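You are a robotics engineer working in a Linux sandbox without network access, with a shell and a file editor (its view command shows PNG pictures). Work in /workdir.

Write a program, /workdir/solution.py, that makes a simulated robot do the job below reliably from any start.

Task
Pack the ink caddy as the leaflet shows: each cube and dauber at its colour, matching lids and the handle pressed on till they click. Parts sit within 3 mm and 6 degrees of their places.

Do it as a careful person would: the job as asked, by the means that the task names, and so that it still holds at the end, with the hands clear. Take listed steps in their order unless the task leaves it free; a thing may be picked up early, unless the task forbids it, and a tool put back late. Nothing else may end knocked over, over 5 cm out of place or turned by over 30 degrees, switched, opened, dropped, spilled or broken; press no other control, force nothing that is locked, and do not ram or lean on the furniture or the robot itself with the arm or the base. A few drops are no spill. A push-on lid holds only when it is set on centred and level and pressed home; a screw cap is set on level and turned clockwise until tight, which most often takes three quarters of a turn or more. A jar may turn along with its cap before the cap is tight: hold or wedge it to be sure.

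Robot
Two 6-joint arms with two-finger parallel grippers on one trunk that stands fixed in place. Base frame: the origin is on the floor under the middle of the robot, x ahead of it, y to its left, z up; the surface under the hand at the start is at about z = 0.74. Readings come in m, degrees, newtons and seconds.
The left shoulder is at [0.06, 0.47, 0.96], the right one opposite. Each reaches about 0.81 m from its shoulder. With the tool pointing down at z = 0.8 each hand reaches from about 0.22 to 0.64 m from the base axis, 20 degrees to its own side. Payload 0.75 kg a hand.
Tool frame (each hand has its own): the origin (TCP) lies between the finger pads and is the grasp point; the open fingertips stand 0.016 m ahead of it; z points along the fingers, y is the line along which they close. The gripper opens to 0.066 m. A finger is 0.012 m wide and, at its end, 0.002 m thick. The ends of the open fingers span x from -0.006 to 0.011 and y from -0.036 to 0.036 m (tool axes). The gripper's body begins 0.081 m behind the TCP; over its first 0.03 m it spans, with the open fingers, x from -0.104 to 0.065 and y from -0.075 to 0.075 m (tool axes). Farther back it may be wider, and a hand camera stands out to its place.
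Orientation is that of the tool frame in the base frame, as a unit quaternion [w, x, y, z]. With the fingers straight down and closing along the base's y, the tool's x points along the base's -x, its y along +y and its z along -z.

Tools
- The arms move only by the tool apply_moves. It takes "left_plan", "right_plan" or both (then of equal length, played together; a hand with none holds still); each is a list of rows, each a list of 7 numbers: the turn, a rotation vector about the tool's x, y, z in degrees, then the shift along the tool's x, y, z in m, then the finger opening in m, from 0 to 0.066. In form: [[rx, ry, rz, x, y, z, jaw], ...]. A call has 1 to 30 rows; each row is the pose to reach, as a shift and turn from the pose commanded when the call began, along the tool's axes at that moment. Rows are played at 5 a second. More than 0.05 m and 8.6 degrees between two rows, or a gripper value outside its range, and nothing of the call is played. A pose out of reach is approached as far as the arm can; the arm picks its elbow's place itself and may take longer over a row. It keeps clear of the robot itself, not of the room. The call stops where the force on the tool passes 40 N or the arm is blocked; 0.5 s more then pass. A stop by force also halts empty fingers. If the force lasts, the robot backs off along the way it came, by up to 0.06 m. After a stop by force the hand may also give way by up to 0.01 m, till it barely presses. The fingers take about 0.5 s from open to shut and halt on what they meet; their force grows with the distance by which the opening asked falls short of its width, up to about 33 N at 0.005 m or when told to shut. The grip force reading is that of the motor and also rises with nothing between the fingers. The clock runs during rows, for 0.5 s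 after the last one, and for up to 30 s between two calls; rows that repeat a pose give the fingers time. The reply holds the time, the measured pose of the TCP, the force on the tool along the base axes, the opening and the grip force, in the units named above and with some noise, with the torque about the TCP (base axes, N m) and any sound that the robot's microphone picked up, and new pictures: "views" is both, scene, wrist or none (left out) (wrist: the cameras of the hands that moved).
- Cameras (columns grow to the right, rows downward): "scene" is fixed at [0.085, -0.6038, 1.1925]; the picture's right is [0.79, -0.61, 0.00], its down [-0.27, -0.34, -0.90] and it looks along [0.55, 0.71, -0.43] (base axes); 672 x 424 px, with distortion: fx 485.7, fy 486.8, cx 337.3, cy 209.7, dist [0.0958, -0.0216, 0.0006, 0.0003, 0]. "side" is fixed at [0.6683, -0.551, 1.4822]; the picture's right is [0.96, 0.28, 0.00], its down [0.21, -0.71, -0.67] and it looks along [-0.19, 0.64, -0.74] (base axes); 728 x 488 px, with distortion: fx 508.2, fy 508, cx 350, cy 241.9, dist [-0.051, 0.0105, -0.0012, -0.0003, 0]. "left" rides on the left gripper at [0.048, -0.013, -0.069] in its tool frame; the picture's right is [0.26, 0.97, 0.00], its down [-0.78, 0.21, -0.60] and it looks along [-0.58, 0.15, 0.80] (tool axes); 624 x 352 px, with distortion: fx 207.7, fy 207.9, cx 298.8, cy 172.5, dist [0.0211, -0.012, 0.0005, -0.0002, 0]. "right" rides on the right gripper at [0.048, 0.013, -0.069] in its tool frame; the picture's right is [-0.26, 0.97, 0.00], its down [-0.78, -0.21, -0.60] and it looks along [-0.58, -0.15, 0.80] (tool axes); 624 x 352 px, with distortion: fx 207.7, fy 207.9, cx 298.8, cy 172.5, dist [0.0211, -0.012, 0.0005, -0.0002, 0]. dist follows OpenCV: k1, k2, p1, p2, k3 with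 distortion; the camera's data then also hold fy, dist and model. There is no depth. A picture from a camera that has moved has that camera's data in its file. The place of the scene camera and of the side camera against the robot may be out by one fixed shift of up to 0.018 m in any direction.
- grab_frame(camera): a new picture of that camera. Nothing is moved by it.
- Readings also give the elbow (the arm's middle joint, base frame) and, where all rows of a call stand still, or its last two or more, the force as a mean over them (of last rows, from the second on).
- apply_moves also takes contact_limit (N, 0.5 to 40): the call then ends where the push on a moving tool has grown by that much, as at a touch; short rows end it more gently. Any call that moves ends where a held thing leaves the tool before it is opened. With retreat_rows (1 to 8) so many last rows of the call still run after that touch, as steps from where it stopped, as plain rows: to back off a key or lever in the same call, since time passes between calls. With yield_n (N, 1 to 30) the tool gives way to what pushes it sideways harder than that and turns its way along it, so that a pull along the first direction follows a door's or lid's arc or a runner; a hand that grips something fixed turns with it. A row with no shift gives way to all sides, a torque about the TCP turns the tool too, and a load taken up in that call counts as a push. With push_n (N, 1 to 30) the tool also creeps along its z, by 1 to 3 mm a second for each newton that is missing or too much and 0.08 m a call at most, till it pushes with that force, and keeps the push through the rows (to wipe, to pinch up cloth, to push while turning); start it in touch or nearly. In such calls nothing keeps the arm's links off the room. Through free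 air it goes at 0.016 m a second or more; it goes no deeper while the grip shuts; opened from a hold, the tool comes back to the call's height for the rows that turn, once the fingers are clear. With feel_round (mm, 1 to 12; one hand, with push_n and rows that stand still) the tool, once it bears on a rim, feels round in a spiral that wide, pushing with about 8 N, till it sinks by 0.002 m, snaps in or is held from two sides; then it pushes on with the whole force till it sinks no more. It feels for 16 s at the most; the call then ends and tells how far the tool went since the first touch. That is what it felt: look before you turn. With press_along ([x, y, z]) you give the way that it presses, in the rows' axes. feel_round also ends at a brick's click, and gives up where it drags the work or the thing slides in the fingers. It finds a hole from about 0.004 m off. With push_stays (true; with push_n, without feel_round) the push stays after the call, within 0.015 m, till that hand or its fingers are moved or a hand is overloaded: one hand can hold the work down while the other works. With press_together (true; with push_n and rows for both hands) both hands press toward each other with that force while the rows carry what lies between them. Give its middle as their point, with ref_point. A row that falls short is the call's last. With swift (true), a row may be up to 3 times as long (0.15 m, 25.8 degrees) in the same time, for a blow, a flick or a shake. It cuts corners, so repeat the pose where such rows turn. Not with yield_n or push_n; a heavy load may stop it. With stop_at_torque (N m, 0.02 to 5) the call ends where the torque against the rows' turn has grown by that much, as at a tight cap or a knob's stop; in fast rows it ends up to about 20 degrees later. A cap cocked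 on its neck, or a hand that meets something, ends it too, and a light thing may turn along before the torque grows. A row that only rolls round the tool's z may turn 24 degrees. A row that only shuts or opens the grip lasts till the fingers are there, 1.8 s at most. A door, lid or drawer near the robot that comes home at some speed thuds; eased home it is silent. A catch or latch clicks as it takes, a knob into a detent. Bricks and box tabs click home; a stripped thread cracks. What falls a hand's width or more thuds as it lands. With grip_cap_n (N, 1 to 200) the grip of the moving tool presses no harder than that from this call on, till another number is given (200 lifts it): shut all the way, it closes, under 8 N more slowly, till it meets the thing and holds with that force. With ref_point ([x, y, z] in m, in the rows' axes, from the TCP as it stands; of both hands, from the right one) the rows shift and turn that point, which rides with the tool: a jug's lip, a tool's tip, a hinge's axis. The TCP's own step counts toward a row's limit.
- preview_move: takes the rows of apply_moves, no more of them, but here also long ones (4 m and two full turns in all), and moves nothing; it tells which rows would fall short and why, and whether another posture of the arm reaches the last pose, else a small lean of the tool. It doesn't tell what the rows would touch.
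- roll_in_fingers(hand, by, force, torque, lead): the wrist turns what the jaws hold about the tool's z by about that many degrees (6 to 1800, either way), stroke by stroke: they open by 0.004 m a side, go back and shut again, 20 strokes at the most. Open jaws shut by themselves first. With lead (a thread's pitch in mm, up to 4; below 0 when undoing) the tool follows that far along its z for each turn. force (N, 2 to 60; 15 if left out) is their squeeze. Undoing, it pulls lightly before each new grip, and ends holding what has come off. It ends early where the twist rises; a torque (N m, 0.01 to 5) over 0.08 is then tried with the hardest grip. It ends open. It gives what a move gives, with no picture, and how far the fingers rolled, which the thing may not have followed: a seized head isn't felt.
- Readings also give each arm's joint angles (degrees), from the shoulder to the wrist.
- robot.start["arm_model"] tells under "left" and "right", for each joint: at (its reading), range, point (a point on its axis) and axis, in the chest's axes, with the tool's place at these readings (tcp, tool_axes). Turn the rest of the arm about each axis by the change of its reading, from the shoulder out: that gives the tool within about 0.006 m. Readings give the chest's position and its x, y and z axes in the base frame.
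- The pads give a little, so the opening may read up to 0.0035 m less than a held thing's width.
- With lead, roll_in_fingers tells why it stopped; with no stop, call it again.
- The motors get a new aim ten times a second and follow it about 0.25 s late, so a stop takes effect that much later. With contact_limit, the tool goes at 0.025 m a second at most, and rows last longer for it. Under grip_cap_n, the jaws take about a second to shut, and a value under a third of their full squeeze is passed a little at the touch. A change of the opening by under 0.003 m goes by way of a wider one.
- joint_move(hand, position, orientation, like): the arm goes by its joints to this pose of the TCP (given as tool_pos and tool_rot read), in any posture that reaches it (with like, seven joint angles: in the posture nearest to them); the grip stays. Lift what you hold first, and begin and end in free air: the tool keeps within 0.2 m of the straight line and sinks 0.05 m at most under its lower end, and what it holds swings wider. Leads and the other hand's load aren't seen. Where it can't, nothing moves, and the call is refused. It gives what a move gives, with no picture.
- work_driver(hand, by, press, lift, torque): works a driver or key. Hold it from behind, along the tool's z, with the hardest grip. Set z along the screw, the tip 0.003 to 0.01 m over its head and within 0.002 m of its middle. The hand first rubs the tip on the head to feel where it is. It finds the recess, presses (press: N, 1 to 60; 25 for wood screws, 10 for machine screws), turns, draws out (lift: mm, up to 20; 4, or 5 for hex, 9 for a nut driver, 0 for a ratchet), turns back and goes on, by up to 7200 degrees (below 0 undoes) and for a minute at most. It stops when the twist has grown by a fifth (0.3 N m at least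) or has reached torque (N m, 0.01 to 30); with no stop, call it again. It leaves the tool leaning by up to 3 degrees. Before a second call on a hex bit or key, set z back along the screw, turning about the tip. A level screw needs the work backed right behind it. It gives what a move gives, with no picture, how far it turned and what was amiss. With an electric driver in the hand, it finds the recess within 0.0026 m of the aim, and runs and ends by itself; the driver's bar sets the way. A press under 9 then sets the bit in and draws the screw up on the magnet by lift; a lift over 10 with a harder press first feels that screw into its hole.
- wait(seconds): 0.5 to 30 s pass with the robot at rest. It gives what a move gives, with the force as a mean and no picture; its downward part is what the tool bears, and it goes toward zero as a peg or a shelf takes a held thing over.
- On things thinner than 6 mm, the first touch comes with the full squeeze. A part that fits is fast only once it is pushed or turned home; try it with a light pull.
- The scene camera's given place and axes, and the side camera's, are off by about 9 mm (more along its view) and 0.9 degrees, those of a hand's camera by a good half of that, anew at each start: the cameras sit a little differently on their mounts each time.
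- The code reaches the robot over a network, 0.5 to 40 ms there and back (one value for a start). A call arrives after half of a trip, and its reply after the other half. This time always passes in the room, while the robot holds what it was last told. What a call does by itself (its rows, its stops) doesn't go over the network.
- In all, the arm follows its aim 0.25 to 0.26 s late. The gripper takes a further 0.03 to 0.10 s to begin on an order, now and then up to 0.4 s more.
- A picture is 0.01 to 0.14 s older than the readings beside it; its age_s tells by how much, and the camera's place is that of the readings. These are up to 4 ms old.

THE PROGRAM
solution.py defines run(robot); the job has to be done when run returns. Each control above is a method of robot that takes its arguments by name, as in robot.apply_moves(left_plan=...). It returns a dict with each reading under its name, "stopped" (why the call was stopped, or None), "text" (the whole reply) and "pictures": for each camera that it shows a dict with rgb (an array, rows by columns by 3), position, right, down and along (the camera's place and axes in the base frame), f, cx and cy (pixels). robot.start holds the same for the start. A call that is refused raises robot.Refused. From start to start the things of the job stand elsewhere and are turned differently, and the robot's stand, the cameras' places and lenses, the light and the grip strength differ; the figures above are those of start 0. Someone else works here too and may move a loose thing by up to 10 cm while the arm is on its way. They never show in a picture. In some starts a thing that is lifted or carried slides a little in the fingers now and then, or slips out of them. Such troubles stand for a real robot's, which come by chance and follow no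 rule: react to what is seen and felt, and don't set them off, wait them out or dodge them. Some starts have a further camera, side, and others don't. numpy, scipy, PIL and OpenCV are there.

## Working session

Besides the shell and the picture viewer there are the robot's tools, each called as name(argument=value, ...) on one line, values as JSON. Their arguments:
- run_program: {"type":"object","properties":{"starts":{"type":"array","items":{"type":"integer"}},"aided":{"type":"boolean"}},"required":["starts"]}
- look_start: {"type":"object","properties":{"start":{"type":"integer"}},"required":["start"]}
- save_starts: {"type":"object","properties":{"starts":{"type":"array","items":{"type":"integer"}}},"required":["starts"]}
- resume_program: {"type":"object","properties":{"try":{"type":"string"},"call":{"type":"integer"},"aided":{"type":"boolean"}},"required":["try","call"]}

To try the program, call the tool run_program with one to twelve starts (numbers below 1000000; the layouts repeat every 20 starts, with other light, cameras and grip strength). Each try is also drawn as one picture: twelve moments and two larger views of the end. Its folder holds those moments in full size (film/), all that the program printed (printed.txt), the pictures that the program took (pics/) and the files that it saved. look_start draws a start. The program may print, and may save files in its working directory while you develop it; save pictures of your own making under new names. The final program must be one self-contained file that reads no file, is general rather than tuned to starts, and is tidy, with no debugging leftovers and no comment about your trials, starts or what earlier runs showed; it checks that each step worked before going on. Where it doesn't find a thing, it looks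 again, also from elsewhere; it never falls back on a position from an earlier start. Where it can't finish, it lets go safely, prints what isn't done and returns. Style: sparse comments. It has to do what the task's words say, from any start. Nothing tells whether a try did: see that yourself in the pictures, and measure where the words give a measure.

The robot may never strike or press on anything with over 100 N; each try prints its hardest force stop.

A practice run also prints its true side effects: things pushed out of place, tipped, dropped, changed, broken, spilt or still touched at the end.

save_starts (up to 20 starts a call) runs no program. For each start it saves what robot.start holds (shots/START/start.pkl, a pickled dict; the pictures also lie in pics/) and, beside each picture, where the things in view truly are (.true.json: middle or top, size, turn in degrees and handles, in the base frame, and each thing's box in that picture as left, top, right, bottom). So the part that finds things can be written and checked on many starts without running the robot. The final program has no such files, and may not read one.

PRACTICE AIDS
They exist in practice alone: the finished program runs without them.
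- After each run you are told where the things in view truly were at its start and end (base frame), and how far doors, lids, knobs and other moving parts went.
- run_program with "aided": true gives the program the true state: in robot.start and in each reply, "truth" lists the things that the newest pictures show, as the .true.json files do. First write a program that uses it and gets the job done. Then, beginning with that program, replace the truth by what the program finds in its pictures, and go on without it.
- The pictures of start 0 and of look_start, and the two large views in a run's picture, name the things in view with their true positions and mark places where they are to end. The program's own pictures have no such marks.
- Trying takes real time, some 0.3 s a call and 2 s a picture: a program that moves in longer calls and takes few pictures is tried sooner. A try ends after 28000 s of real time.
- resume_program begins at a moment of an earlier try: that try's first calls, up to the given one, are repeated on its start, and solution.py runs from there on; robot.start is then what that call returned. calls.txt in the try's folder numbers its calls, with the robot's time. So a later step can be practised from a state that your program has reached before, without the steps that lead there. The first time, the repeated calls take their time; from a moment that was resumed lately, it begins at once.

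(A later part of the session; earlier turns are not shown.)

```bash
cd /workdir; cat src/a_geometry.py src/b_vision.py src/c_caddy.py
```

```text
"""Packs the ink caddy in the leaflet's order: cubes, lids, daubers, handle.

The caddy is drawn into reach of both arms. All poses come from fitting the edges of
simple models to the wrist pictures; the caddy also serves to calibrate the arms.
"""
import itertools

import cv2
import numpy as np
from scipy.optimize import least_squares, linear_sum_assignment
from scipy.spatial.transform import Rotation

rad, deg, norm = np.radians, np.degrees, np.linalg.norm
MM = 0.001
X, Y, Z = np.eye(3)
CORNERS = np.array(list(itertools.product((-1, 1), repeat=3)))
TABLE = 0.74


# ---------------------------------------------------------------- geometry

def frame(R=np.eye(3), p=(0, 0, 0)):
    """A pose, or a stack of poses."""
    T = np.zeros((*np.broadcast_shapes(np.shape(R)[:-2], np.shape(p)[:-1]), 4, 4))
    T[..., :3, :3], T[..., :3, 3], T[..., 3, 3] = R, p, 1
    return T


def shift(x=0, y=0, z=0):
    return frame(p=(x, y, z))


def inv(T):
    R = T[..., :3, :3].swapaxes(-1, -2)
    return frame(R, -(R @ T[..., :3, 3:])[..., 0])


def apply(T, points):
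    if T.ndim > 2:
        return points @ T[..., :3, :3].swapaxes(-1, -2) + T[..., None, :3, 3]
    return np.asarray(points) @ T[:3, :3].T + T[:3, 3]


def moved(T, step):
    return frame(T[..., :3, :3], T[..., :3, 3] + step)


def about(axis):
    """The function that gives the rotations about this axis."""
    cross = np.cross(np.eye(3), axis)

    def rotation(angle):
        angle = np.asarray(angle)[..., None, None]
        return np.eye(3) + np.sin(angle) * cross + (1 - np.cos(angle)) * (cross @ cross)
    return rotation


ry, rz = about(Y), about(Z)


def turn(vector):
    return cv2.Rodrigues(np.asarray(vector, float))[0]


def turn_of(R):
    return Rotation.from_matrix(R).as_rotvec()


def twist(x):
    return frame(turn(x[:3]), x[3:6])


def twist_of(T):
    return np.r_[turn_of(T[:3, :3]), T[:3, 3]]


def apart(A, B):
    """The distance between two poses, and the angle in degrees."""
    change = twist_of(inv(A) @ B)
    return norm(change[3:]), deg(norm(change[:3]))


def flat(x, y, yaw=0.0, z=TABLE):
    return frame(rz(yaw), (x, y, z))


def yaw_of(T):
    return np.arctan2(T[1, 0], T[0, 0])


def tilt_of(T):
    return deg(np.arccos(np.clip(T[2, 2], -1, 1)))


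def unit(v):
    v = np.asarray(v, float)
    return v / np.sqrt(v * v @ np.ones((v.shape[-1], 1)) + 1e-24)


def largest(v):
    return np.maximum(np.maximum(v[..., 0], v[..., 1]), v[..., 2])


def wrap(angle, period=2 * np.pi):
    return (angle + period / 2) % period - period / 2


def spread(degrees, millimetres):
    """Standard deviations of a twist."""
    return np.r_[rad(np.broadcast_to(degrees, 3)), MM * np.broadcast_to(millimetres, 3)]


def pointing(position, heading=0.0, lean=0.0):
    """Tool pose with the fingers down, leaning by so many degrees toward the heading."""
    return frame(rz(rad(heading)) @ ry(np.pi - rad(lean)), position)


class Box:
    def __init__(self, pose, half):
        self.pose, self.half = pose, np.asarray(half, float)

    def placed(self, T):
        return Box(T @ self.pose, self.half)

    def distance(self, points):
        beyond = abs((points - self.pose[:3, 3]) @ self.pose[:3, :3]) - self.half
        return np.sqrt(np.maximum(beyond, 0) ** 2 @ np.ones(3)) + np.minimum(largest(beyond), 0)

    def hides(self, points, eye, margin=0.0):
        """Whether the box lies between each point and the eye."""
        start = (points - self.pose[:3, 3]) @ self.pose[:3, :3]
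        way = (eye - points) @ self.pose[:3, :3] + 1e-12
        middle, span = -start / way, (self.half + margin) / abs(way)
        enter, leave = largest(middle - span), -largest(-middle - span)
        return (enter < leave) & (leave > 0) & (enter < 1)

    @property
    def corners(self):
        return apply(self.pose, CORNERS * self.half)


def block(half_x, half_y, bottom, top, x=0.0, y=0.0):
    """An upright box, given in millimetres."""
    return Box(shift(x * MM, y * MM, (bottom + top) / 2 * MM), np.array([half_x, half_y, (top - bottom) / 2]) * MM)


# ---------------------------------------------------------------- kinematics

SIDE = {"left": 1, "right": -1}
UPPER_ARM, BEND, FOREARM, HAND = np.hypot(0.0596, 0.3), np.arctan2(0.0596, 0.3), 0.3, 0.1997
LOWEST, HIGHEST = rad([-170, -60, 26, -120, 9, -168]), rad([170, 65, 150, 120, 120, 168])


def shoulder(hand):
    return np.array([0.06, 0.47 * SIDE[hand], 0.96])


def bearing(hand, spot):
    x, y, _ = spot - shoulder(hand)
    return deg(np.arctan2(y, x))


def forward(hand, q):
    s = -SIDE[hand]
    waist = rz(s * q[0])
    forearm = waist @ ry(q[1] + q[2])
    R = forearm @ rz(s * q[3]) @ ry(q[4]) @ rz(s * q[5])
    upper = waist @ ry(q[1] + BEND)[:, 2] * UPPER_ARM
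    return frame(R, shoulder(hand) + upper + forearm[:, 2] * FOREARM + R[:, 2] * HAND)


def inverse(hand, T):
    """Joint angles for tool poses; beyond reach, those of the nearly stretched arm."""
    s = -SIDE[hand]
    x, y, z = np.moveaxis(T[..., :3, 3] - T[..., :3, 2] * HAND - shoulder(hand), -1, 0)
    c = np.clip((x * x + y * y + z * z - UPPER_ARM ** 2 - FOREARM ** 2) / (2 * UPPER_ARM * FOREARM), -1, 0.985)
    bend, waist = np.arccos(c), np.arctan2(y, x)
    upper = np.arctan2(np.hypot(x, y), z) - np.arctan2(FOREARM * np.sin(bend), UPPER_ARM + FOREARM * c)
    M = (rz(waist) @ ry(upper + bend)).swapaxes(-1, -2) @ T[..., :3, :3]
    return np.stack([s * waist, upper - BEND, bend + BEND, s * np.arctan2(M[..., 1, 2], M[..., 0, 2]),
                     np.arccos(np.clip(M[..., 2, 2], -1, 1)), s * np.arctan2(M[..., 2, 1], -M[..., 2, 0])], -1)


def jacobian(hand, q):
    """Twist of the tool, in its own frame, for each joint."""
    back = inv(forward(hand, q))
    return np.array([twist_of(back @ forward(hand, q + step)) for step in np.eye(6) * 1e-6]).T / 1e-6


def joints_read(hand, reply):
    """Joint angles from both the joints' and the tool's readings."""
    q = rad(reply[f"{hand}_joint angles"])[[0, 1, 3, 4, 5, 6]]
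    w, x, y, z = reply[f"{hand}_tool_rot"]
    read = frame(Rotation.from_quat([x, y, z, w]).as_matrix(), reply[f"{hand}_tool_pos"])
    J = jacobian(hand, q) / spread(0.06, 0.1)[:, None]
    miss = twist_of(inv(forward(hand, q)) @ read) / spread(0.06, 0.1)
    return q + np.linalg.solve(J.T @ J + np.eye(6) / rad(0.045) ** 2, J.T @ miss)


def nominal_mount(hand):
    s = SIDE[hand]
    along = unit([-0.5756, 0.1522 * s, 0.8034])
    right = unit(np.cross(along, Z)) * np.sign(np.cross(along, Z)[1])
    return frame(np.c_[right, np.cross(along, right), along], (0.048, -0.013 * s, -0.069))


# ---------------------------------------------------------------- pictures and edge fitting

DARK = -np.ones(3) / np.sqrt(3)
HUES = {"red": (-5, 12, 0.36), "orange": (22, 6, 0.56), "yellow": (48, 10, 0.45),
        "green": (114, 24, 0.25), "blue": (217, 14, 0.35), "purple": (265, 18, 0.3)}

# ranges of hue, saturation and brightness, relative to the caddy's white
SHADES = {"walnut": (2, 36, 0.22, 0.8, 0.03, 0.75), "wood": (17, 42, 0.25, 0.63, 0.12, 9), "black": (-360, 360, -1, 2, -1, 0.27), "white": (-360, 360, -1, 0.16, 0.4, 9),
          "paper": (-360, 360, -1, 0.1, 0.5, 9), "table": (148, 202, 0.07, 0.3, 0.2, 9), "felt": (205, 260, 0.04, 0.25, 0.2, 0.75)}
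SHADES.update({name: (hue - by, hue + by, least, 2, 0.12, 9) for name, (hue, by, least) in HUES.items()})
SHADES.update({"pale " + name: (hue - by, hue + by + 5, 0.4 * least + 0.1, 2, 0.12, 9) for name, (hue, by, least) in HUES.items()})
GLARING = {"pale orange", "pale yellow"}


def sample(image, pixels):
    grid = np.asarray(pixels, np.float32)
    values = cv2.remap(image, grid.reshape(len(grid), -1, 2), None, cv2.INTER_LINEAR)
    return values.reshape(*grid.shape[:-1], *image.shape[2:])


class View:
    """An undistorted wrist picture, with the joint angles and the opening at which it was taken."""

    def __init__(self, picture, hand, q, opening):
        self.hand, self.q, self.opening = hand, q, opening
        self.focal = np.array([picture["f"], picture.get("fy", picture["f"])])
        self.middle = np.array([picture["cx"], picture["cy"]])
        rgb = cv2.GaussianBlur(np.float32(picture["rgb"]), (0, 0), 0.55)
        lens = np.array([[self.focal[0], 0, self.middle[0]], [0, self.focal[1], self.middle[1]], [0, 0, 1]])
        grid, _ = cv2.initUndistortRectifyMap(lens, np.float64(picture.get("dist", np.zeros(5))), None, lens, rgb.shape[1::-1], cv2.CV_32FC2)
        self.rgb = np.maximum(cv2.remap(rgb, grid, None, cv2.INTER_CUBIC, borderMode=cv2.BORDER_REPLICATE), 0)
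        self.free = np.float32(((grid > 1) & (grid < np.array(rgb.shape[1::-1]) - 2)).all(2))
        self.pose = self.tool = self.white = None
        self.shades = {}

    def pixels(self, points):
        """Projects points given in the camera's frame."""
        return points[..., :2] / np.maximum(points[..., 2:], MM) * self.focal + self.middle

    def project(self, points):
        return self.pixels((points - self.pose[:3, 3]) @ self.pose[:3, :3])

    def on_plane(self, pixel, heights):
        ray = self.pose[:3, :3] @ np.r_[(pixel - self.middle) / self.focal, 1]
        return self.pose[:3, 3] + np.multiply.outer((heights - self.pose[2, 3]) / min(ray[2], -0.02), ray)

    def shows(self, points):
        return sample(self.free, self.project(np.atleast_2d(points))) > 0.99

    def shade(self, name):
        """How well each pixel has this colour, from 0 to 1."""
        if name not in self.shades:
            hue, saturation, value = cv2.split(cv2.cvtColor(self.rgb / np.float32(self.white), cv2.COLOR_RGB2HSV))
            hue[hue > 310] -= 360
            limits = list(SHADES[name])
            if name in GLARING:
                glare = self.rgb[..., 0] > 249
                limits[:3] = limits[0] + 5 * glare, limits[1] + 15 * glare, limits[2] - 0.1 * glare
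            self.shades[name] = np.ones_like(hue)
            for level, low, high, soft in zip((hue, saturation, value), limits[::2], limits[1::2], (4, 0.08, 0.1)):
                self.shades[name] *= np.clip(0.5 + np.minimum(level - low, high - level) / soft, 0, 1)
        return self.shades[name]

    def patches(self, name):
        """Middle and area of each patch of this colour."""
        mask = np.uint8(self.shade(name) * self.free > 0.5)
        mask = cv2.morphologyEx(cv2.morphologyEx(mask, cv2.MORPH_CLOSE, np.ones((5, 5))), cv2.MORPH_OPEN, np.ones((3, 3)))
        _, _, stats, middles = cv2.connectedComponentsWithStats(mask)
        return list(zip(middles[1:], stats[1:, cv2.CC_STAT_AREA]))


def table_grid(cell):
    return np.meshgrid(np.arange(0.12, 0.9, cell), np.arange(-0.6, 0.7, cell))


def match_pattern(image, cell, pattern, size, yaws):
    """The best place of a pattern in a picture of the table from above, for each yaw; the best of these first."""
    x, y = table_grid(cell)
    a, b = np.meshgrid(*[np.arange(-size, size + 1) * cell] * 2)
    matches = []
    for yaw in rad(yaws):
        kernel = pattern(a * np.cos(yaw) + b * np.sin(yaw), b * np.cos(yaw) - a * np.sin(yaw))
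        score = cv2.filter2D(np.float32(image), -1, np.float32(kernel), borderType=cv2.BORDER_CONSTANT)
        best = np.unravel_index(score.argmax(), score.shape)
        matches.append((score[best], flat(x[best], y[best], yaw)))
    return [pose for _, pose in sorted(matches, key=lambda match: -match[0])]


def edge_rows(points, along, inward, contrast):
    """Edge samples: place, direction, the way to the inner side, and the colour step going in."""
    return np.concatenate(np.broadcast_arrays(*map(np.atleast_2d, (points, along, inward, contrast))), 1).astype(float)


def line_edge(a, b, inward, contrast, count):
    a, b = np.asarray(a, float), np.asarray(b, float)
    return edge_rows(a + (b - a) * ((np.arange(count) + 0.8) / (count + 0.6))[:, None], unit(b - a), inward, contrast)


def circle_edge(centre, radius, contrast, count=16):
    a = np.arange(count) * 2 * np.pi / count
    out = np.c_[np.cos(a), np.sin(a), 0 * a]
    return edge_rows(centre + radius * out, np.cross(Z, out), -out, contrast)


def square_edges(centre, half_x, half_y, contrast, count):
    corners = centre + np.array([[1, 1, 0], [-1, 1, 0], [-1, -1, 0], [1, -1, 0]]) * [half_x, half_y, 0]
    return np.vstack([line_edge(a, b, unit(centre - (a + b) / 2), contrast, count)
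                      for a, b in zip(corners, np.roll(corners, -1, 0))])


def match_edges(view, T, edges, reach):
    """Seeks each edge across its line. Gives which are in view, their normals, the place found and its strength."""
    points = apply(T, edges[:, :3])
    at = view.pixels(points)
    along = view.pixels(points + 1e-4 * edges[:, 3:6] @ T[:3, :3].T) - at
    inward = view.pixels(points + 1e-4 * edges[:, 6:9] @ T[:3, :3].T) - at
    normal = unit(along[:, ::-1] * [-1, 1])
    normal *= np.where((normal * inward).sum(1) < 0, -1, 1)[:, None]
    steps = np.arange(-reach - 1, reach + 1.1, 0.5)
    track = at[:, None] + normal[:, None] * steps[:, None]
    colours = sample(view.rgb, track)
    gain = np.clip(100 / (colours.mean((1, 2)) + 10), 1, 3)
    level = (colours * edges[:, None, 9:]).sum(2) * gain[:, None]
    free = sample(view.free, track) > 0.99
    slope = level[:, 2:] - level[:, :-2]
    before, here, after = slope[:, :-2], slope[:, 1:-1], slope[:, 2:]
    peaks = (here >= before) & (here >= after) & (here > 2.5) & free[:, :-4] & free[:, 4:]
    merit = peaks * np.sqrt(np.maximum(here, 0)) * np.exp(-0.5 * (steps[2:-2] / (0.7 * reach)) ** 2)
    pick = np.arange(len(edges)), merit.argmax(1)
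    a, b, c = before[pick], here[pick], after[pick]
    offset = steps[2:-2][pick[1]] + 0.25 * (a - c) / np.minimum(a - 2 * b + c, -1e-6)
    seen = free[:, len(steps) // 2] & (points[:, 2] > 0.015)
    return seen, normal, at + normal * offset[:, None], np.where(peaks[pick] & seen, b, 0)


class Fit:
    """A fitted pose, with the share and number of the model's visible edge samples that lie on real edges."""

    def __init__(self, pose, share=0.0, count=0.0, information=None):
        self.pose, self.share, self.count, self.information = pose, share, count, information


def fit_pose(views, model, pose, sigma, reaches=(6, 4, 3, 2, 2), others=(), prior=None):
    """Refines a pose on the views. The model gives its edge samples for an eye in its own frame."""
    prior = inv(pose if prior is None else prior)
    fit = Fit(pose)
    for reach in reaches:
        rows, misses, strengths, visible = [], [], [], 0
        for view in views:
            eye = view.pose[:3, 3]
            edges = model(apply(inv(pose), eye))
            for box in others:
                edges = edges[~box.hides(apply(pose, edges[:, :3]), eye, MM)]
            if not len(edges):
                continue
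            T = inv(view.pose) @ pose
            seen, normal, found, strength = match_edges(view, T, edges, reach)
            visible += seen.sum()
            use = strength > 0
            points, normal = edges[use, :3], normal[use]
            local = apply(T, points)
            at = view.pixels(local)
            by_shift = np.stack([((view.pixels(local + 1e-5 * T[:3, k]) - at) * normal).sum(1) for k in range(3)], 1) / 1e-5
            rows.append(np.c_[np.cross(points, by_shift), by_shift])
            misses.append(((found[use] - at) * normal).sum(1))
            strengths.append(np.minimum(strength[use] / 10, 1))
        if sum(map(len, misses)) < 8:
            return Fit(pose)
        J, miss, strength = np.vstack(rows), np.concatenate(misses), np.concatenate(strengths)
        off, step = twist_of(prior @ pose), np.zeros(6)
        for scale in np.array([0.5, 0.3, 0.2, 0.2]) * reach:
            weight = strength / (1 + ((miss - J @ step) / scale) ** 2) ** 2 / (0.4 * reach) ** 2
            information = J.T @ (J * weight[:, None])
            step = np.linalg.solve(information + np.diag(sigma ** -2.0), J.T @ (weight * miss) - off / sigma ** 2)
        pose = pose @ twist(step)
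        count = (strength * np.exp(-0.5 * ((miss - J @ step) / 0.7) ** 2)).sum()
        fit = Fit(pose, count / max(visible, 1), count, information)
    return fit


# ---------------------------------------------------------------- the caddy

PITCH, DECK, SPINE, POCKET_FLOOR = 56 * MM, 20 * MM, 32 * MM, 14 * MM
SLOTS = [(column, row) for row in (1, -1) for column in (-1, 0, 1)]
CADDY_BOXES = [block(100, 82, 0, 20), block(98, 29, 20, 32)]


def pocket(slot, height=POCKET_FLOOR):
    return np.array([slot[0] * PITCH, slot[1] * 51 * MM, height])


def colour_bar(slot):
    return np.array([slot[0] * PITCH, slot[1] * 74.5 * MM, DECK])


def hole(slot, height=SPINE):
    return np.array([slot[0] * PITCH, slot[1] * 15 * MM, height])


def caddy_marks():
    rows = []
    for slot in SLOTS:
        rows += [square_edges(pocket(slot, DECK), 17.1 * MM, 17.1 * MM, DARK, 5), circle_edge(hole(slot), 11.3 * MM, DARK)]
        for s in (-1, 1):
            middle = colour_bar(slot) + s * 3.5 * MM * Y
            rows += [line_edge(middle - 13 * MM * X, middle + 13 * MM * X, -s * Y, DARK, 4),
                     edge_rows(colour_bar(slot) + s * 14.9 * MM * X, Y, -s * X, DARK)]
    for s in (-1, 1):
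        rows += [square_edges(np.array([s * 87 * MM, 0, SPINE]), 5.25 * MM, 7.25 * MM, DARK, 2),
                 line_edge((-0.09, s * 0.08, DECK), (0.09, s * 0.08, DECK), s * Y, DARK, 14)]
        rows += [line_edge((s * 0.098, t * 0.035, DECK), (s * 0.098, t * 0.075, DECK), s * X, DARK, 4) for t in (-1, 1)]
    return np.vstack(rows)


CADDY_MARKS = caddy_marks()


def caddy_edges(eye):
    behind = CADDY_BOXES[1].hides(CADDY_MARKS[:, :3], eye, 1.5 * MM)
    return CADDY_MARKS[~behind | (CADDY_MARKS[:, 2] > DECK + MM)]


def band_pass(image, valid):
    def blur(sigma):
        return cv2.GaussianBlur(image * valid, (0, 0), sigma) / (cv2.GaussianBlur(valid, (0, 0), sigma) + 1e-3)
    return np.tanh(3 * (blur(0.8) - blur(5))) * valid


def caddy_pattern(u, v):
    u, v = abs(u), abs(v)
    across = np.minimum(u, abs(u - PITCH))
    dark = (across < 0.017) & (abs(v - 0.051) < 0.017) | (np.hypot(across, v - 0.015) < 0.011)
    dark |= (across < 0.015) & (abs(v - 0.0745) < 0.0035)
    pattern = np.float32(np.where((u > 0.098) | (v > 0.08), -0.6, -1.0 * dark))
    return band_pass(pattern, np.ones_like(pattern))


def seek_caddy(view, last):
    """Finds the caddy anywhere in a view, turned by no more than a right angle from its last pose."""
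    x, y = table_grid(3 * MM)
    pixels = view.project(np.stack([x, y, 0 * x + TABLE + 0.024], -1))
    image = band_pass(np.log(sample(view.rgb.min(2), pixels) + 12), np.float32(sample(view.free, pixels) > 0.99))
    guesses = match_pattern(image, 3 * MM, caddy_pattern, 46, deg(yaw_of(last)) + np.arange(-90, 90, 5))
    fits = [fit_pose([view], caddy_edges, pose, spread(4, 15), (8, 6, 5, 4, 3, 2, 2)) for pose in guesses[:4]]
    return max(fits, key=lambda fit: fit.count)


def caddy_white(view, caddy):
    """The deck's colour in this view, from the spots that are least overexposed."""
    spots = [(u, v, 20) for u in (-88, -28, 28, 88) for v in (-72, -60, -45, 45, 60, 72)] + [(u, 0, 32) for u in (-72, -28, 28, 72)]
    spots = apply(caddy, np.array(spots) * MM)
    colours = sample(view.rgb, view.project(spots))[view.shows(spots)]
    usable = colours[np.argsort(colours.max(1))[:max(6, (colours.max(1) < 245).sum())]]
    return np.median(usable / usable.mean(1, keepdims=True), 0) * np.median(colours.mean(1))


def read_slots(views, caddy):
    """Which slot has which colour, from the bars and rings printed on the caddy."""
    ring = circle_edge(np.zeros(3), 10 * MM, DARK, 8)[:, :3]
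    votes = np.zeros((6, 6))
    for view, (i, colour), (j, slot) in itertools.product(views, enumerate(HUES), enumerate(SLOTS)):
        marks = apply(caddy, np.r_[colour_bar(slot) + np.outer(np.linspace(-10, 10, 8) * MM, X), hole(slot) + ring])
        votes[i, j] += sample(view.shade("pale " + colour) * view.free, view.project(marks)).sum()
    return {colour: SLOTS[j] for colour, j in zip(HUES, linear_sum_assignment(-votes)[1])}


# ---------------------------------------------------------------- the mats and the leaflet

MAT = 9 * MM
LIGHT = unit([1, 0.5, 0])
RACK, SOCKETS = block(14, 116, 9, 21.3, 70), [block(13.8, 12.1, 9, 24.5, 67.8, y) for y in (-87, 87)]
LEAFLET = Box(frame(ry(rad(28))) @ shift(0.01, 0, 0.149), (0.014, 0.215, 0.155))


def top_edges(box, contrast, count):
    return square_edges(box.pose[:3, 3] + box.half * Z, *box.half[:2], contrast, count)


class Mat:
    """A felt mat with the wooden holders that are fixed on it."""

    def __init__(self, felt, holders, marks):
        self.felt, self.holders, self.pose = felt, holders, None
        self.marks = np.vstack([top_edges(felt, DARK, 25), *marks])

    def edges(self, eye):
        return self.marks


def both_mats():
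    holes = [circle_edge(np.array([70, y, 21.3]) * MM, 8.5 * MM, DARK, 10) for y in range(-100, 101, 40)]
    return {"left": Mat(block(91.3, 129.5, -20, 9), [RACK], [top_edges(RACK, LIGHT, 14), *holes]),
            "right": Mat(block(96.5, 130, -20, 9), SOCKETS, [top_edges(box, LIGHT, 5) for box in SOCKETS])}


def against_table(views, name, height):
    """A picture from above that is 1 where the views show this colour and -1 where they show the table."""
    x, y = table_grid(4 * MM)
    total, count = 0, 0.5
    for view in views:
        pixels = view.project(np.stack([x, y, 0 * x + TABLE + height], -1))
        table, free = sample(view.shade("table"), pixels), sample(view.free, pixels)
        total, count = total + free * (sample(view.shade(name), pixels) * (1 - table) - table), count + free
    return total / count


def seek_mat(views, hand):
    def pattern(u, v):
        outside = np.maximum(abs(u) - 0.094, abs(v) - 0.13)
        return -np.sign(outside) * (abs(outside) < 0.02)
    image = against_table(views, "felt", MAT) * (SIDE[hand] * table_grid(4 * MM)[1] > 0)
    return match_pattern(image, 4 * MM, pattern, 45, np.arange(-44, 45, 2))[0]


def seek_leaflet(views):
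    def pattern(u, v):
        return np.where((u > 0) & (abs(v) < 0.21), 1, -1) * (abs(u) < 0.016) * (abs(v) < 0.226)
    return match_pattern(against_table(views, "paper", 0), 4 * MM, pattern, 60, np.arange(-30, 31, 1.5))[0]
```

```bash
cd /workdir; cat src/d_hand.py src/e_calibration.py src/f_parts.py
```

```text
# ---------------------------------------------------------------- the gripper

OPEN = 0.066
TIP = np.array([3.5, 0, 16]) * MM
WEDGE = np.array([[-1.5, 0, 16], [8.5, 0, 16], [8.5, 1.8, 16], [-1.5, 1.8, 16], [-27, 7.2, -55], [19, 7, -50],
                  [19.5, 26.5, -39], [-27, 25, -55]]) * MM
KNUCKLE = np.array([[22.5 + 7.6 * np.cos(a), y, -52.3 + 7.6 * np.sin(a)]
                    for a in rad(range(0, 360, 20)) for y in (6.8, 24.5)]) * MM
ROOT = np.array([[x, y, z] for x, z in ((23, -50), (23, -76), (-25, -58), (-10, -76)) for y in (6.8, 24.5)]) * MM


def on_finger(points, side, opening):
    return (np.asarray(points) + Y * opening / 2) * [1, side, 1]


def shell(low, high, step):
    """Points on the sides and the front of a box, given in millimetres."""
    ticks = [np.linspace(a, b, int((b - a) / by) + 2) for a, b, by in zip(low, high, (step, step, 40))]
    points = np.stack(np.meshgrid(*ticks), -1).reshape(-1, 3)
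    return points[((points == low) | (points == high))[:, :2].any(1) | (points[:, 2] == high[2])] * MM


RIBS = np.r_[WEDGE[:4], [WEDGE[2:4].mean(0)]], np.r_[WEDGE[4:], [WEDGE[6:].mean(0)]]
FINGER = np.vstack([*(RIBS[0] + share * (RIBS[1] - RIBS[0]) for share in np.linspace(0, 1, 9) ** 1.4), KNUCKLE[::5], ROOT])
# the finger rail, the bracket, the camera and the wrist, each with a margin
BODY = np.vstack([shell((-30, -79, -105), (30, 79, -72), 16), shell((-108, -31, -115), (-40, 31, -77), 16),
                  shell((38, -30, -90), (70, 30, -56), 16), shell((-36, -36, -235), (36, 36, -125), 40)])


def gripper(opening):
    return np.vstack([on_finger(FINGER, 1, opening), on_finger(FINGER, -1, opening), BODY])


def upward(tool):
    """The steepest way out between the fingers."""
    return unit(Z - tool[..., 2:3, 1] * tool[..., :3, 1])


def finger_edges(opening):
    rows = []
    for side in (1, -1):
        far, near, outer, far_root, near_root = on_finger(np.r_[WEDGE[:3], [[-0.0234, 0.00615, -0.045],
                                                                           [0.01664, 0.0203, -0.025]]], side, opening)
        rows += [line_edge(far, far_root, [1, side, 0], DARK, 24), line_edge(outer, near_root, [-1, -side, 0], DARK, 14),
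                 line_edge(far + MM * X, near - MM * X, -Z, DARK, 3)]
    return np.vstack(rows)


def paint(view, points, margin):
    """Takes the outline of points, given in the camera's frame, out of the usable picture."""
    corners = np.clip(view.pixels(points), -5000, 5000)
    hull = cv2.convexHull(corners.round().astype(np.int32))
    cv2.fillConvexPoly(view.free, hull, 0)
    cv2.polylines(view.free, [hull], True, 0, 2 * margin + 1)


def hide_fingers(view, mount):
    for side in (1, -1):
        for piece, margin in ((WEDGE, 2), (KNUCKLE, 4), (ROOT, 6)):
            paint(view, apply(inv(mount), on_finger(piece, side, view.opening)), margin)


def fit_fingers(view, hand):
    """The tool's pose in the camera's frame, from the outline of the empty fingers."""
    edges, nominal = finger_edges(view.opening), inv(nominal_mount(hand))
    view.pose = np.eye(4)
    best = Fit(nominal)
    for step in sorted(itertools.product((0, -8 * MM, 8 * MM), repeat=3), key=norm):
        fit = fit_pose([view], lambda eye: edges, nominal @ shift(*step), spread(0.6, 5), (16, 12, 8, 5, 3, 2, 2), prior=nominal)
        best = max(best, fit, key=lambda f: f.share)
        if best.share > 0.88:
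            break
    return best


# ---------------------------------------------------------------- calibration

def whitening(fit, floor):
    covariance = np.linalg.inv(fit.information + np.diag(spread(10, 50) ** -2.0)) + np.diag(floor ** 2)
    return np.linalg.cholesky(np.linalg.inv(covariance)).T


class Calibration:
    """Joint offsets, hand shifts and camera mounts of both arms, from sightings of the fingers, the caddy and the mats."""

    def __init__(self):
        self.errors = {hand: np.zeros(15) for hand in SIDE}
        self.mounts = {hand: nominal_mount(hand) for hand in SIDE}
        self.fingers, self.whites, self.sightings, self.places = {}, {}, [], {}

    def tool(self, hand, q):
        return forward(hand, q + self.errors[hand][:6]) @ shift(*self.errors[hand][6:9])

    def joints(self, hand, T):
        return wrap(inverse(hand, T @ shift(*-self.errors[hand][6:9])) - self.errors[hand][:6])

    def place(self, view):
        view.tool = self.tool(view.hand, view.q)
        view.pose, view.white = view.tool @ self.mounts[view.hand], self.whites.get(view.hand)

    def add_fingers(self, hand, fit):
        self.fingers[hand] = fit.pose, whitening(fit, spread(0.15, 0.2))
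        self.mounts[hand] = inv(fit.pose)

    def add_sighting(self, mark, view, fit):
        """Notes the sight of a thing that lies flat on the table, and has not moved since it was seen under this mark."""
        self.places.setdefault(mark, np.r_[fit.pose[:2, 3], yaw_of(fit.pose)])
        self.sightings.append((view.hand, view.q, inv(view.pose) @ fit.pose, whitening(fit, spread(0.15, 0.5)), mark))

    def pose_of(self, mark):
        return flat(*self.places[mark])

    def solve(self):
        def take(x):
            self.errors, self.places = dict(zip(SIDE, x[:30].reshape(2, 15))), dict(zip(self.places, x[30:].reshape(-1, 3)))
            self.mounts = {hand: twist(self.errors[hand][9:]) @ inv(self.fingers[hand][0]) for hand in SIDE}

        def misses(x):
            take(x)
            rows = [weight @ twist_of(inv(self.tool(hand, q) @ self.mounts[hand] @ seen) @ self.pose_of(mark))
                    for hand, q, seen, weight, mark in self.sightings]
            for hand, error in self.errors.items():
                rows += [error[:6] / rad([1.5, 0.8, 0.8, 3, 2, 3]), error[6:9] / (3 * MM), self.fingers[hand][1] @ error[9:]]
            return np.concatenate(rows)

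        start = np.concatenate([*self.errors.values(), *self.places.values()])
        take(least_squares(misses, start, loss="soft_l1", f_scale=2, x_scale=0.01, ftol=1e-3).x)


# ---------------------------------------------------------------- the parts

def chroma(rgb):
    rgb = np.asarray(rgb, float)
    return rgb - rgb.mean(-1, keepdims=True)


PALETTE = {"red": (190, 45, 55), "orange": (220, 120, 45), "yellow": (220, 190, 45),
           "green": (70, 145, 65), "blue": (55, 120, 200), "purple": (120, 65, 170)}
TINT = {colour: unit(chroma(rgb)) for colour, rgb in PALETTE.items()}
WOOD, WALNUT = unit(chroma((200, 160, 115))), unit((-0.2, -0.7, -0.7))
FACES = np.array([X, Y, -X, -Y])


def stack_edges(eye, levels, contrast, corner=0.0):
    """Outline of a convex stack of squares, each given by its half width and height in millimetres."""
    half, z = np.array(levels).T * MM
    sides = [(FACES @ eye - half[i]) * (z[i + 1] - z[i]) + (eye[2] - z[i]) * (half[i] - half[i + 1]) > 0
             for i in range(len(z) - 1)]
    front = np.array([np.full(4, eye[2] < z[0]), *sides, np.full(4, eye[2] > z[-1])])
    rows = []
    for k, i in itertools.product(range(4), range(len(z))):
        out, along = FACES[k], FACES[(k + 1) % 4]
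        if front[i, k] != front[i + 1, k]:
            middle, end = out * half[i] + z[i] * Z, along * (half[i] - corner)
            rows.append(line_edge(middle - end, middle + end, unit(z.mean() * Z - middle), contrast, 7))
        if i and front[i, k] != front[i, (k + 1) % 4]:
            a, b = [(out + along) * (half[j] - corner) + z[j] * Z for j in (i - 1, i)]
            aside = unit(np.cross(Z, eye - a))
            aside *= np.sign(aside @ a)
            rows.append(line_edge(a + aside * corner, b + aside * corner, -aside, contrast, int(1 + (b - a)[2] / 0.0045)))
    return np.vstack(rows)


def box_edges(eye, box, contrast, counts):
    """Outline of an upright box, with so many samples on its edges along x, y and z."""
    centre, half, axes = box.pose[:3, 3], box.half, np.eye(3)
    rows = [np.zeros((0, 12))]
    for k, s, t in itertools.product(range(3), (1, -1), (1, -1)):
        i, j = (k + 1) % 3, (k + 2) % 3
        if counts[k] and (s * (eye - centre)[i] > half[i]) != (t * (eye - centre)[j] > half[j]):
            out, end = s * half[i] * axes[i] + t * half[j] * axes[j], half[k] * axes[k]
            rows.append(line_edge(centre + out - end, centre + out + end, -unit(out), contrast, counts[k]))
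    return np.vstack(rows)


def rod_edges(eye, radius, heights, contrast):
    toward, swing = np.arctan2(eye[1], eye[0]), np.arccos(min(radius / np.hypot(*eye[:2]), 1))
    outs = [np.array([np.cos(a), np.sin(a), 0]) for a in (toward - swing, toward + swing)]
    return np.vstack([edge_rows(out * radius + np.outer(heights, Z), Z, -out, contrast) for out in outs])


def arc_edges(eye, radius, height, inward, contrast, angles=(-50, -25, 0, 25, 50)):
    a = np.arctan2(eye[1], eye[0]) + rad(angles)
    out = np.c_[np.cos(a), np.sin(a), 0 * a]
    return edge_rows(out * radius + height * Z, np.cross(Z, out), inward, contrast)


def dome_edges(eye, radius, bottom, top, contrast):
    size = np.array([radius, radius, top - bottom])
    sight = (eye - bottom * Z) / size
    way, distance = unit(sight), norm(sight)
    across, a = unit(np.cross(way, Z)), rad(np.arange(0, 181, 18))[:, None]
    ball = way / distance + np.sqrt(max(1 - distance ** -2, 0)) * (np.cos(a) * across + np.sin(a) * np.cross(across, way))
    points, normals = ball * size + bottom * Z, unit(ball / size)
    return edge_rows(points, unit(np.cross(normals, eye - points)), -normals, contrast)


def face_spots(half, height, ticks):
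    """Points and normals on the four sides of a square prism, given in millimetres."""
    return np.array([[*(out * half + np.cross(Z, out) * tick + height * Z) * MM, *out] for out in FACES for tick in ticks])


def plate_spots(height, up, ticks):
    return np.array([[x * MM, y * MM, height * MM, 0, 0, up] for x in ticks for y in ticks])


def ring_spots(radius, height, rise=0):
    out = -circle_edge(np.zeros(3), 1, DARK, 8)[:, 6:9]
    return np.c_[(out * radius + height * Z) * MM, out * np.cos(rad(rise)) + Z * np.sin(rad(rise))]


def attitudes(tilts, headings, spins):
    return np.array([rz(rad(h)) @ ry(rad(t)) @ rz(rad(s)) for t in tilts for h in headings for s in spins])


SPINS, COMPASS, PITCHES = range(0, 90, 15), range(0, 360, 15), np.arange(-180, 180, 7.5)


class Part:
    """A thing to pack. Its frame has z up from the middle of its foot.

    pinch: where the fingertips go (x, z in millimetres) for a tool pitched so far from the part's axis
    depth: how far it sinks into its place
    skin: spots on its surface, by their colour
    """

    sides, round, clicks, pitches, looseness = 4, False, False, (-10, 38), 1

    def __init__(self, colour=None):
        self.colour, self.shade, self.tint = colour, colour, TINT.get(colour)
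        self.pose = self.place = None
        self.lost, self.packed, self.moves = True, False, 0
        self.spins = frame(rz(np.arange(self.sides) * 2 * np.pi / self.sides))
        x, z = (np.interp(abs(PITCHES), list(self.pinch), values) * MM for values in zip(*self.pinch.values()))
        self.grasps = pointing(np.c_[x * np.sign(PITCHES), 0 * x, z], 0, PITCHES) @ shift(*-TIP)

    def __str__(self):
        return " ".join(filter(None, (self.colour, type(self).__name__.lower())))

    @property
    def middle(self):
        return apply(self.pose, self.height / 2 * Z)

    def solids(self, pose):
        return [box.placed(pose) for box in self.boxes]

    def like(self, pose, other):
        """Of the poses that look the same as this one, the nearest to the other."""
        R = pose[:3, :3].T @ other[:3, :3]
        spin = np.arctan2(R[1, 0] - R[0, 1], R[0, 0] + R[1, 1])
        return pose @ frame(rz(spin if self.round else spin - wrap(spin, 2 * np.pi / self.sides)))

    def rests(self, spot):
        """Poses in which the part can be put down at a spot, upright or on its side."""
        turns = np.r_[attitudes([0], [0], range(0, 360 // self.sides, 30)), attitudes([90], range(0, 360, 30), [0])]
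        middles = spot - np.outer(apply(frame(turns), self.hull - self.height / 2 * Z)[..., 2].min(1), Z)
        return frame(turns, middles - turns[..., 2] * self.height / 2)


class Cube(Part):
    width, height, depth = 33 * MM, 20 * MM, 6 * MM
    pinch = {0: (0, 7.8), 45: (0, 11), 135: (0, 11), 180: (0, 5)}
    boxes = [block(16.5, 16.5, 0, 13.2), block(14, 14, 13.2, 19.7)]
    hull = np.vstack([box.corners for box in boxes])
    painted = boxes[1]
    skin = {None: np.r_[plate_spots(19.7, 1, (-9, 0, 9)), face_spots(14, 15.5, (-7, 7))],
            "black": np.r_[face_spots(16.5, 9.5, (-11, 0, 11)), plate_spots(0, -1, (-10, 0, 10))]}
    attitudes = [attitudes([0], [0], SPINS), attitudes([20], range(0, 360, 45), SPINS), attitudes([90], COMPASS, [0])]

    def edges(self, eye):
        body = stack_edges(eye, [(16.4, 0), (16.5, 13.2)], DARK)
        pad = stack_edges(eye, [(14.05, 13.2), (14.05, 16.4), (12.1, 19.7)], self.tint)
        return np.vstack([body[~block(14, 14, 13.2, 17).hides(body[:, :3], eye, 1.5 * MM)],
                          pad[~block(16, 16, 0, 12.5).hides(pad[:, :3], eye)]])

    def way_in(self, corner):
        """One corner dips into the pocket and slides to its walls; then the cube is levelled."""
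        def tipped(along, up, tilt):
            pivot = corner * self.width / 2
            return frame(turn(np.cross(Z, corner) * rad(tilt)), pivot + (corner * along + Z * up) * MM) @ shift(*-pivot)
        return [(tipped(-2, 10, 5), 0 * Z), (tipped(-2, 3, 5), -5 * Z), (tipped(1.5, 3, 5), 3 * corner - 6 * Z),
                (tipped(1.5, 0, 0), 3 * corner - 6 * Z), (shift(), -10 * Z)]


class Lid(Part):
    width, height, depth, clicks = 33 * MM, 10.6 * MM, 6.5 * MM, True
    pinch = {0: (0, 2.4), 45: (0, 5.8), 135: (0, 5.8), 180: (0, 8.2)}
    boxes = [block(16.4, 16.4, 0, 10.6)]
    hull = boxes[0].corners
    painted = boxes[0]
    skin = {None: np.r_[plate_spots(10.6, 1, (-12.5, 12.5)), ring_spots(13.5, 10.6, 90), face_spots(16.4, 5, (-10, 0, 10)),
                        plate_spots(0, -1, (-10, 0, 10))],
            "white": ring_spots(7.5, 10.6, 90)}
    attitudes = [attitudes([0], [0], SPINS), attitudes([18], range(0, 360, 45), SPINS), attitudes([180], [0], SPINS)]

    def __init__(self, colour):
        super().__init__(colour)
        self.shade = "pale " + colour

    def edges(self, eye):
        outline = stack_edges(eye, [(16.4, 0), (16.4, 10.6)], self.tint, 2.3 * MM)
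        if eye[2] < self.height + 0.15 * norm(eye):
            return outline
        return np.vstack([outline, circle_edge(self.height * Z, 10 * MM, unit(-self.tint - 0.7 * DARK))])

    def way_in(self, corner):
        return [(shift(z=9 * MM), 0 * Z), (shift(), -3 * Z), (shift(), -16 * Z)]


class Dauber(Part):
    width, height, depth, sides, round = 16 * MM, 48 * MM, 12 * MM, 24, True
    pinch = {0: (0, 30), 30: (0.5, 30), 45: (1.5, 30), 90: (5, 26), 135: (1.5, 20), 180: (0, 18)}
    boxes = [block(7.3, 7.3, 0, 47)]
    hull = np.r_[ring_spots(7.8, 0), ring_spots(7.8, 42), ring_spots(3, 48)][:, :3]
    painted = block(7, 7, 29, 47)
    skin = {None: np.r_[plate_spots(48, 1, [0]), ring_spots(4.5, 46, 55), ring_spots(7.6, 41, 10), ring_spots(7.8, 32.5)],
            "wood": np.vstack([ring_spots(7.8, height) for height in (3, 10, 17, 24)])}
    attitudes = [attitudes([0], [0], [0]), attitudes([90], COMPASS, [0]), attitudes([66], COMPASS, [0])]

    def edges(self, eye):
        paint = unit(self.tint - 0.6 * WOOD)
        rows = [rod_edges(eye, 8 * MM, np.arange(3, 28, 3.5) * MM, WOOD), rod_edges(eye, 8 * MM, np.array([31, 34]) * MM, self.tint),
                dome_edges(eye, 7.7 * MM, 41 * MM, 48 * MM, self.tint), arc_edges(eye, 8 * MM, 29 * MM, Z, paint),
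                arc_edges(eye, 8 * MM * np.sign(eye[2]), 0, Z, WOOD)]
        return np.vstack(rows)

    def way_in(self, corner):
        return [(shift(z=16 * MM), 0 * Z), (shift(z=8 * MM), 0 * Z), (shift(), -3 * Z)]


class Handle(Part):
    width, height, depth, sides, clicks, pitches = 16 * MM, 91 * MM, 12 * MM, 2, True, (-16, 23)
    pinch = {0: (0, 77), 30: (0, 79)}
    boxes = [block(91.5, 7.5, 72, 90.5), block(4.7, 6.8, 0, 72, 87), block(4.7, 6.8, 0, 72, -87)]
    hull = np.vstack([box.corners for box in boxes])
    painted, looseness = boxes[0], np.array([0.2, 0.2, 0.2, 1, 1, 1])
    skin = {None: np.array([[x * MM, y * 7.5 * MM, (90.5 if y == 0 else 81) * MM, 0, y, y == 0]
                            for x in range(-84, 85, 14) for y in (-1, 0, 1)])}
    attitudes = []

    def __init__(self):
        super().__init__()
        self.shade = "walnut"

    def edges(self, eye):
        rows = []
        for box, counts in zip(self.boxes, [(30, 3, 3), (0, 0, 14), (0, 0, 14)]):
            edges = box_edges(eye, box, WALNUT, counts)
            for other in self.boxes:
                if other is not box:
                    edges = edges[~other.hides(edges[:, :3], eye, 1.5 * MM)]
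            rows.append(edges)
        return np.vstack(rows)

    def way_in(self, corner):
        return [(shift(z=16 * MM), 0 * Z), (shift(z=10 * MM), -4 * Z), (shift(z=6 * MM), -10 * Z), (shift(), -10 * Z), (shift(), -21 * Z)]
```

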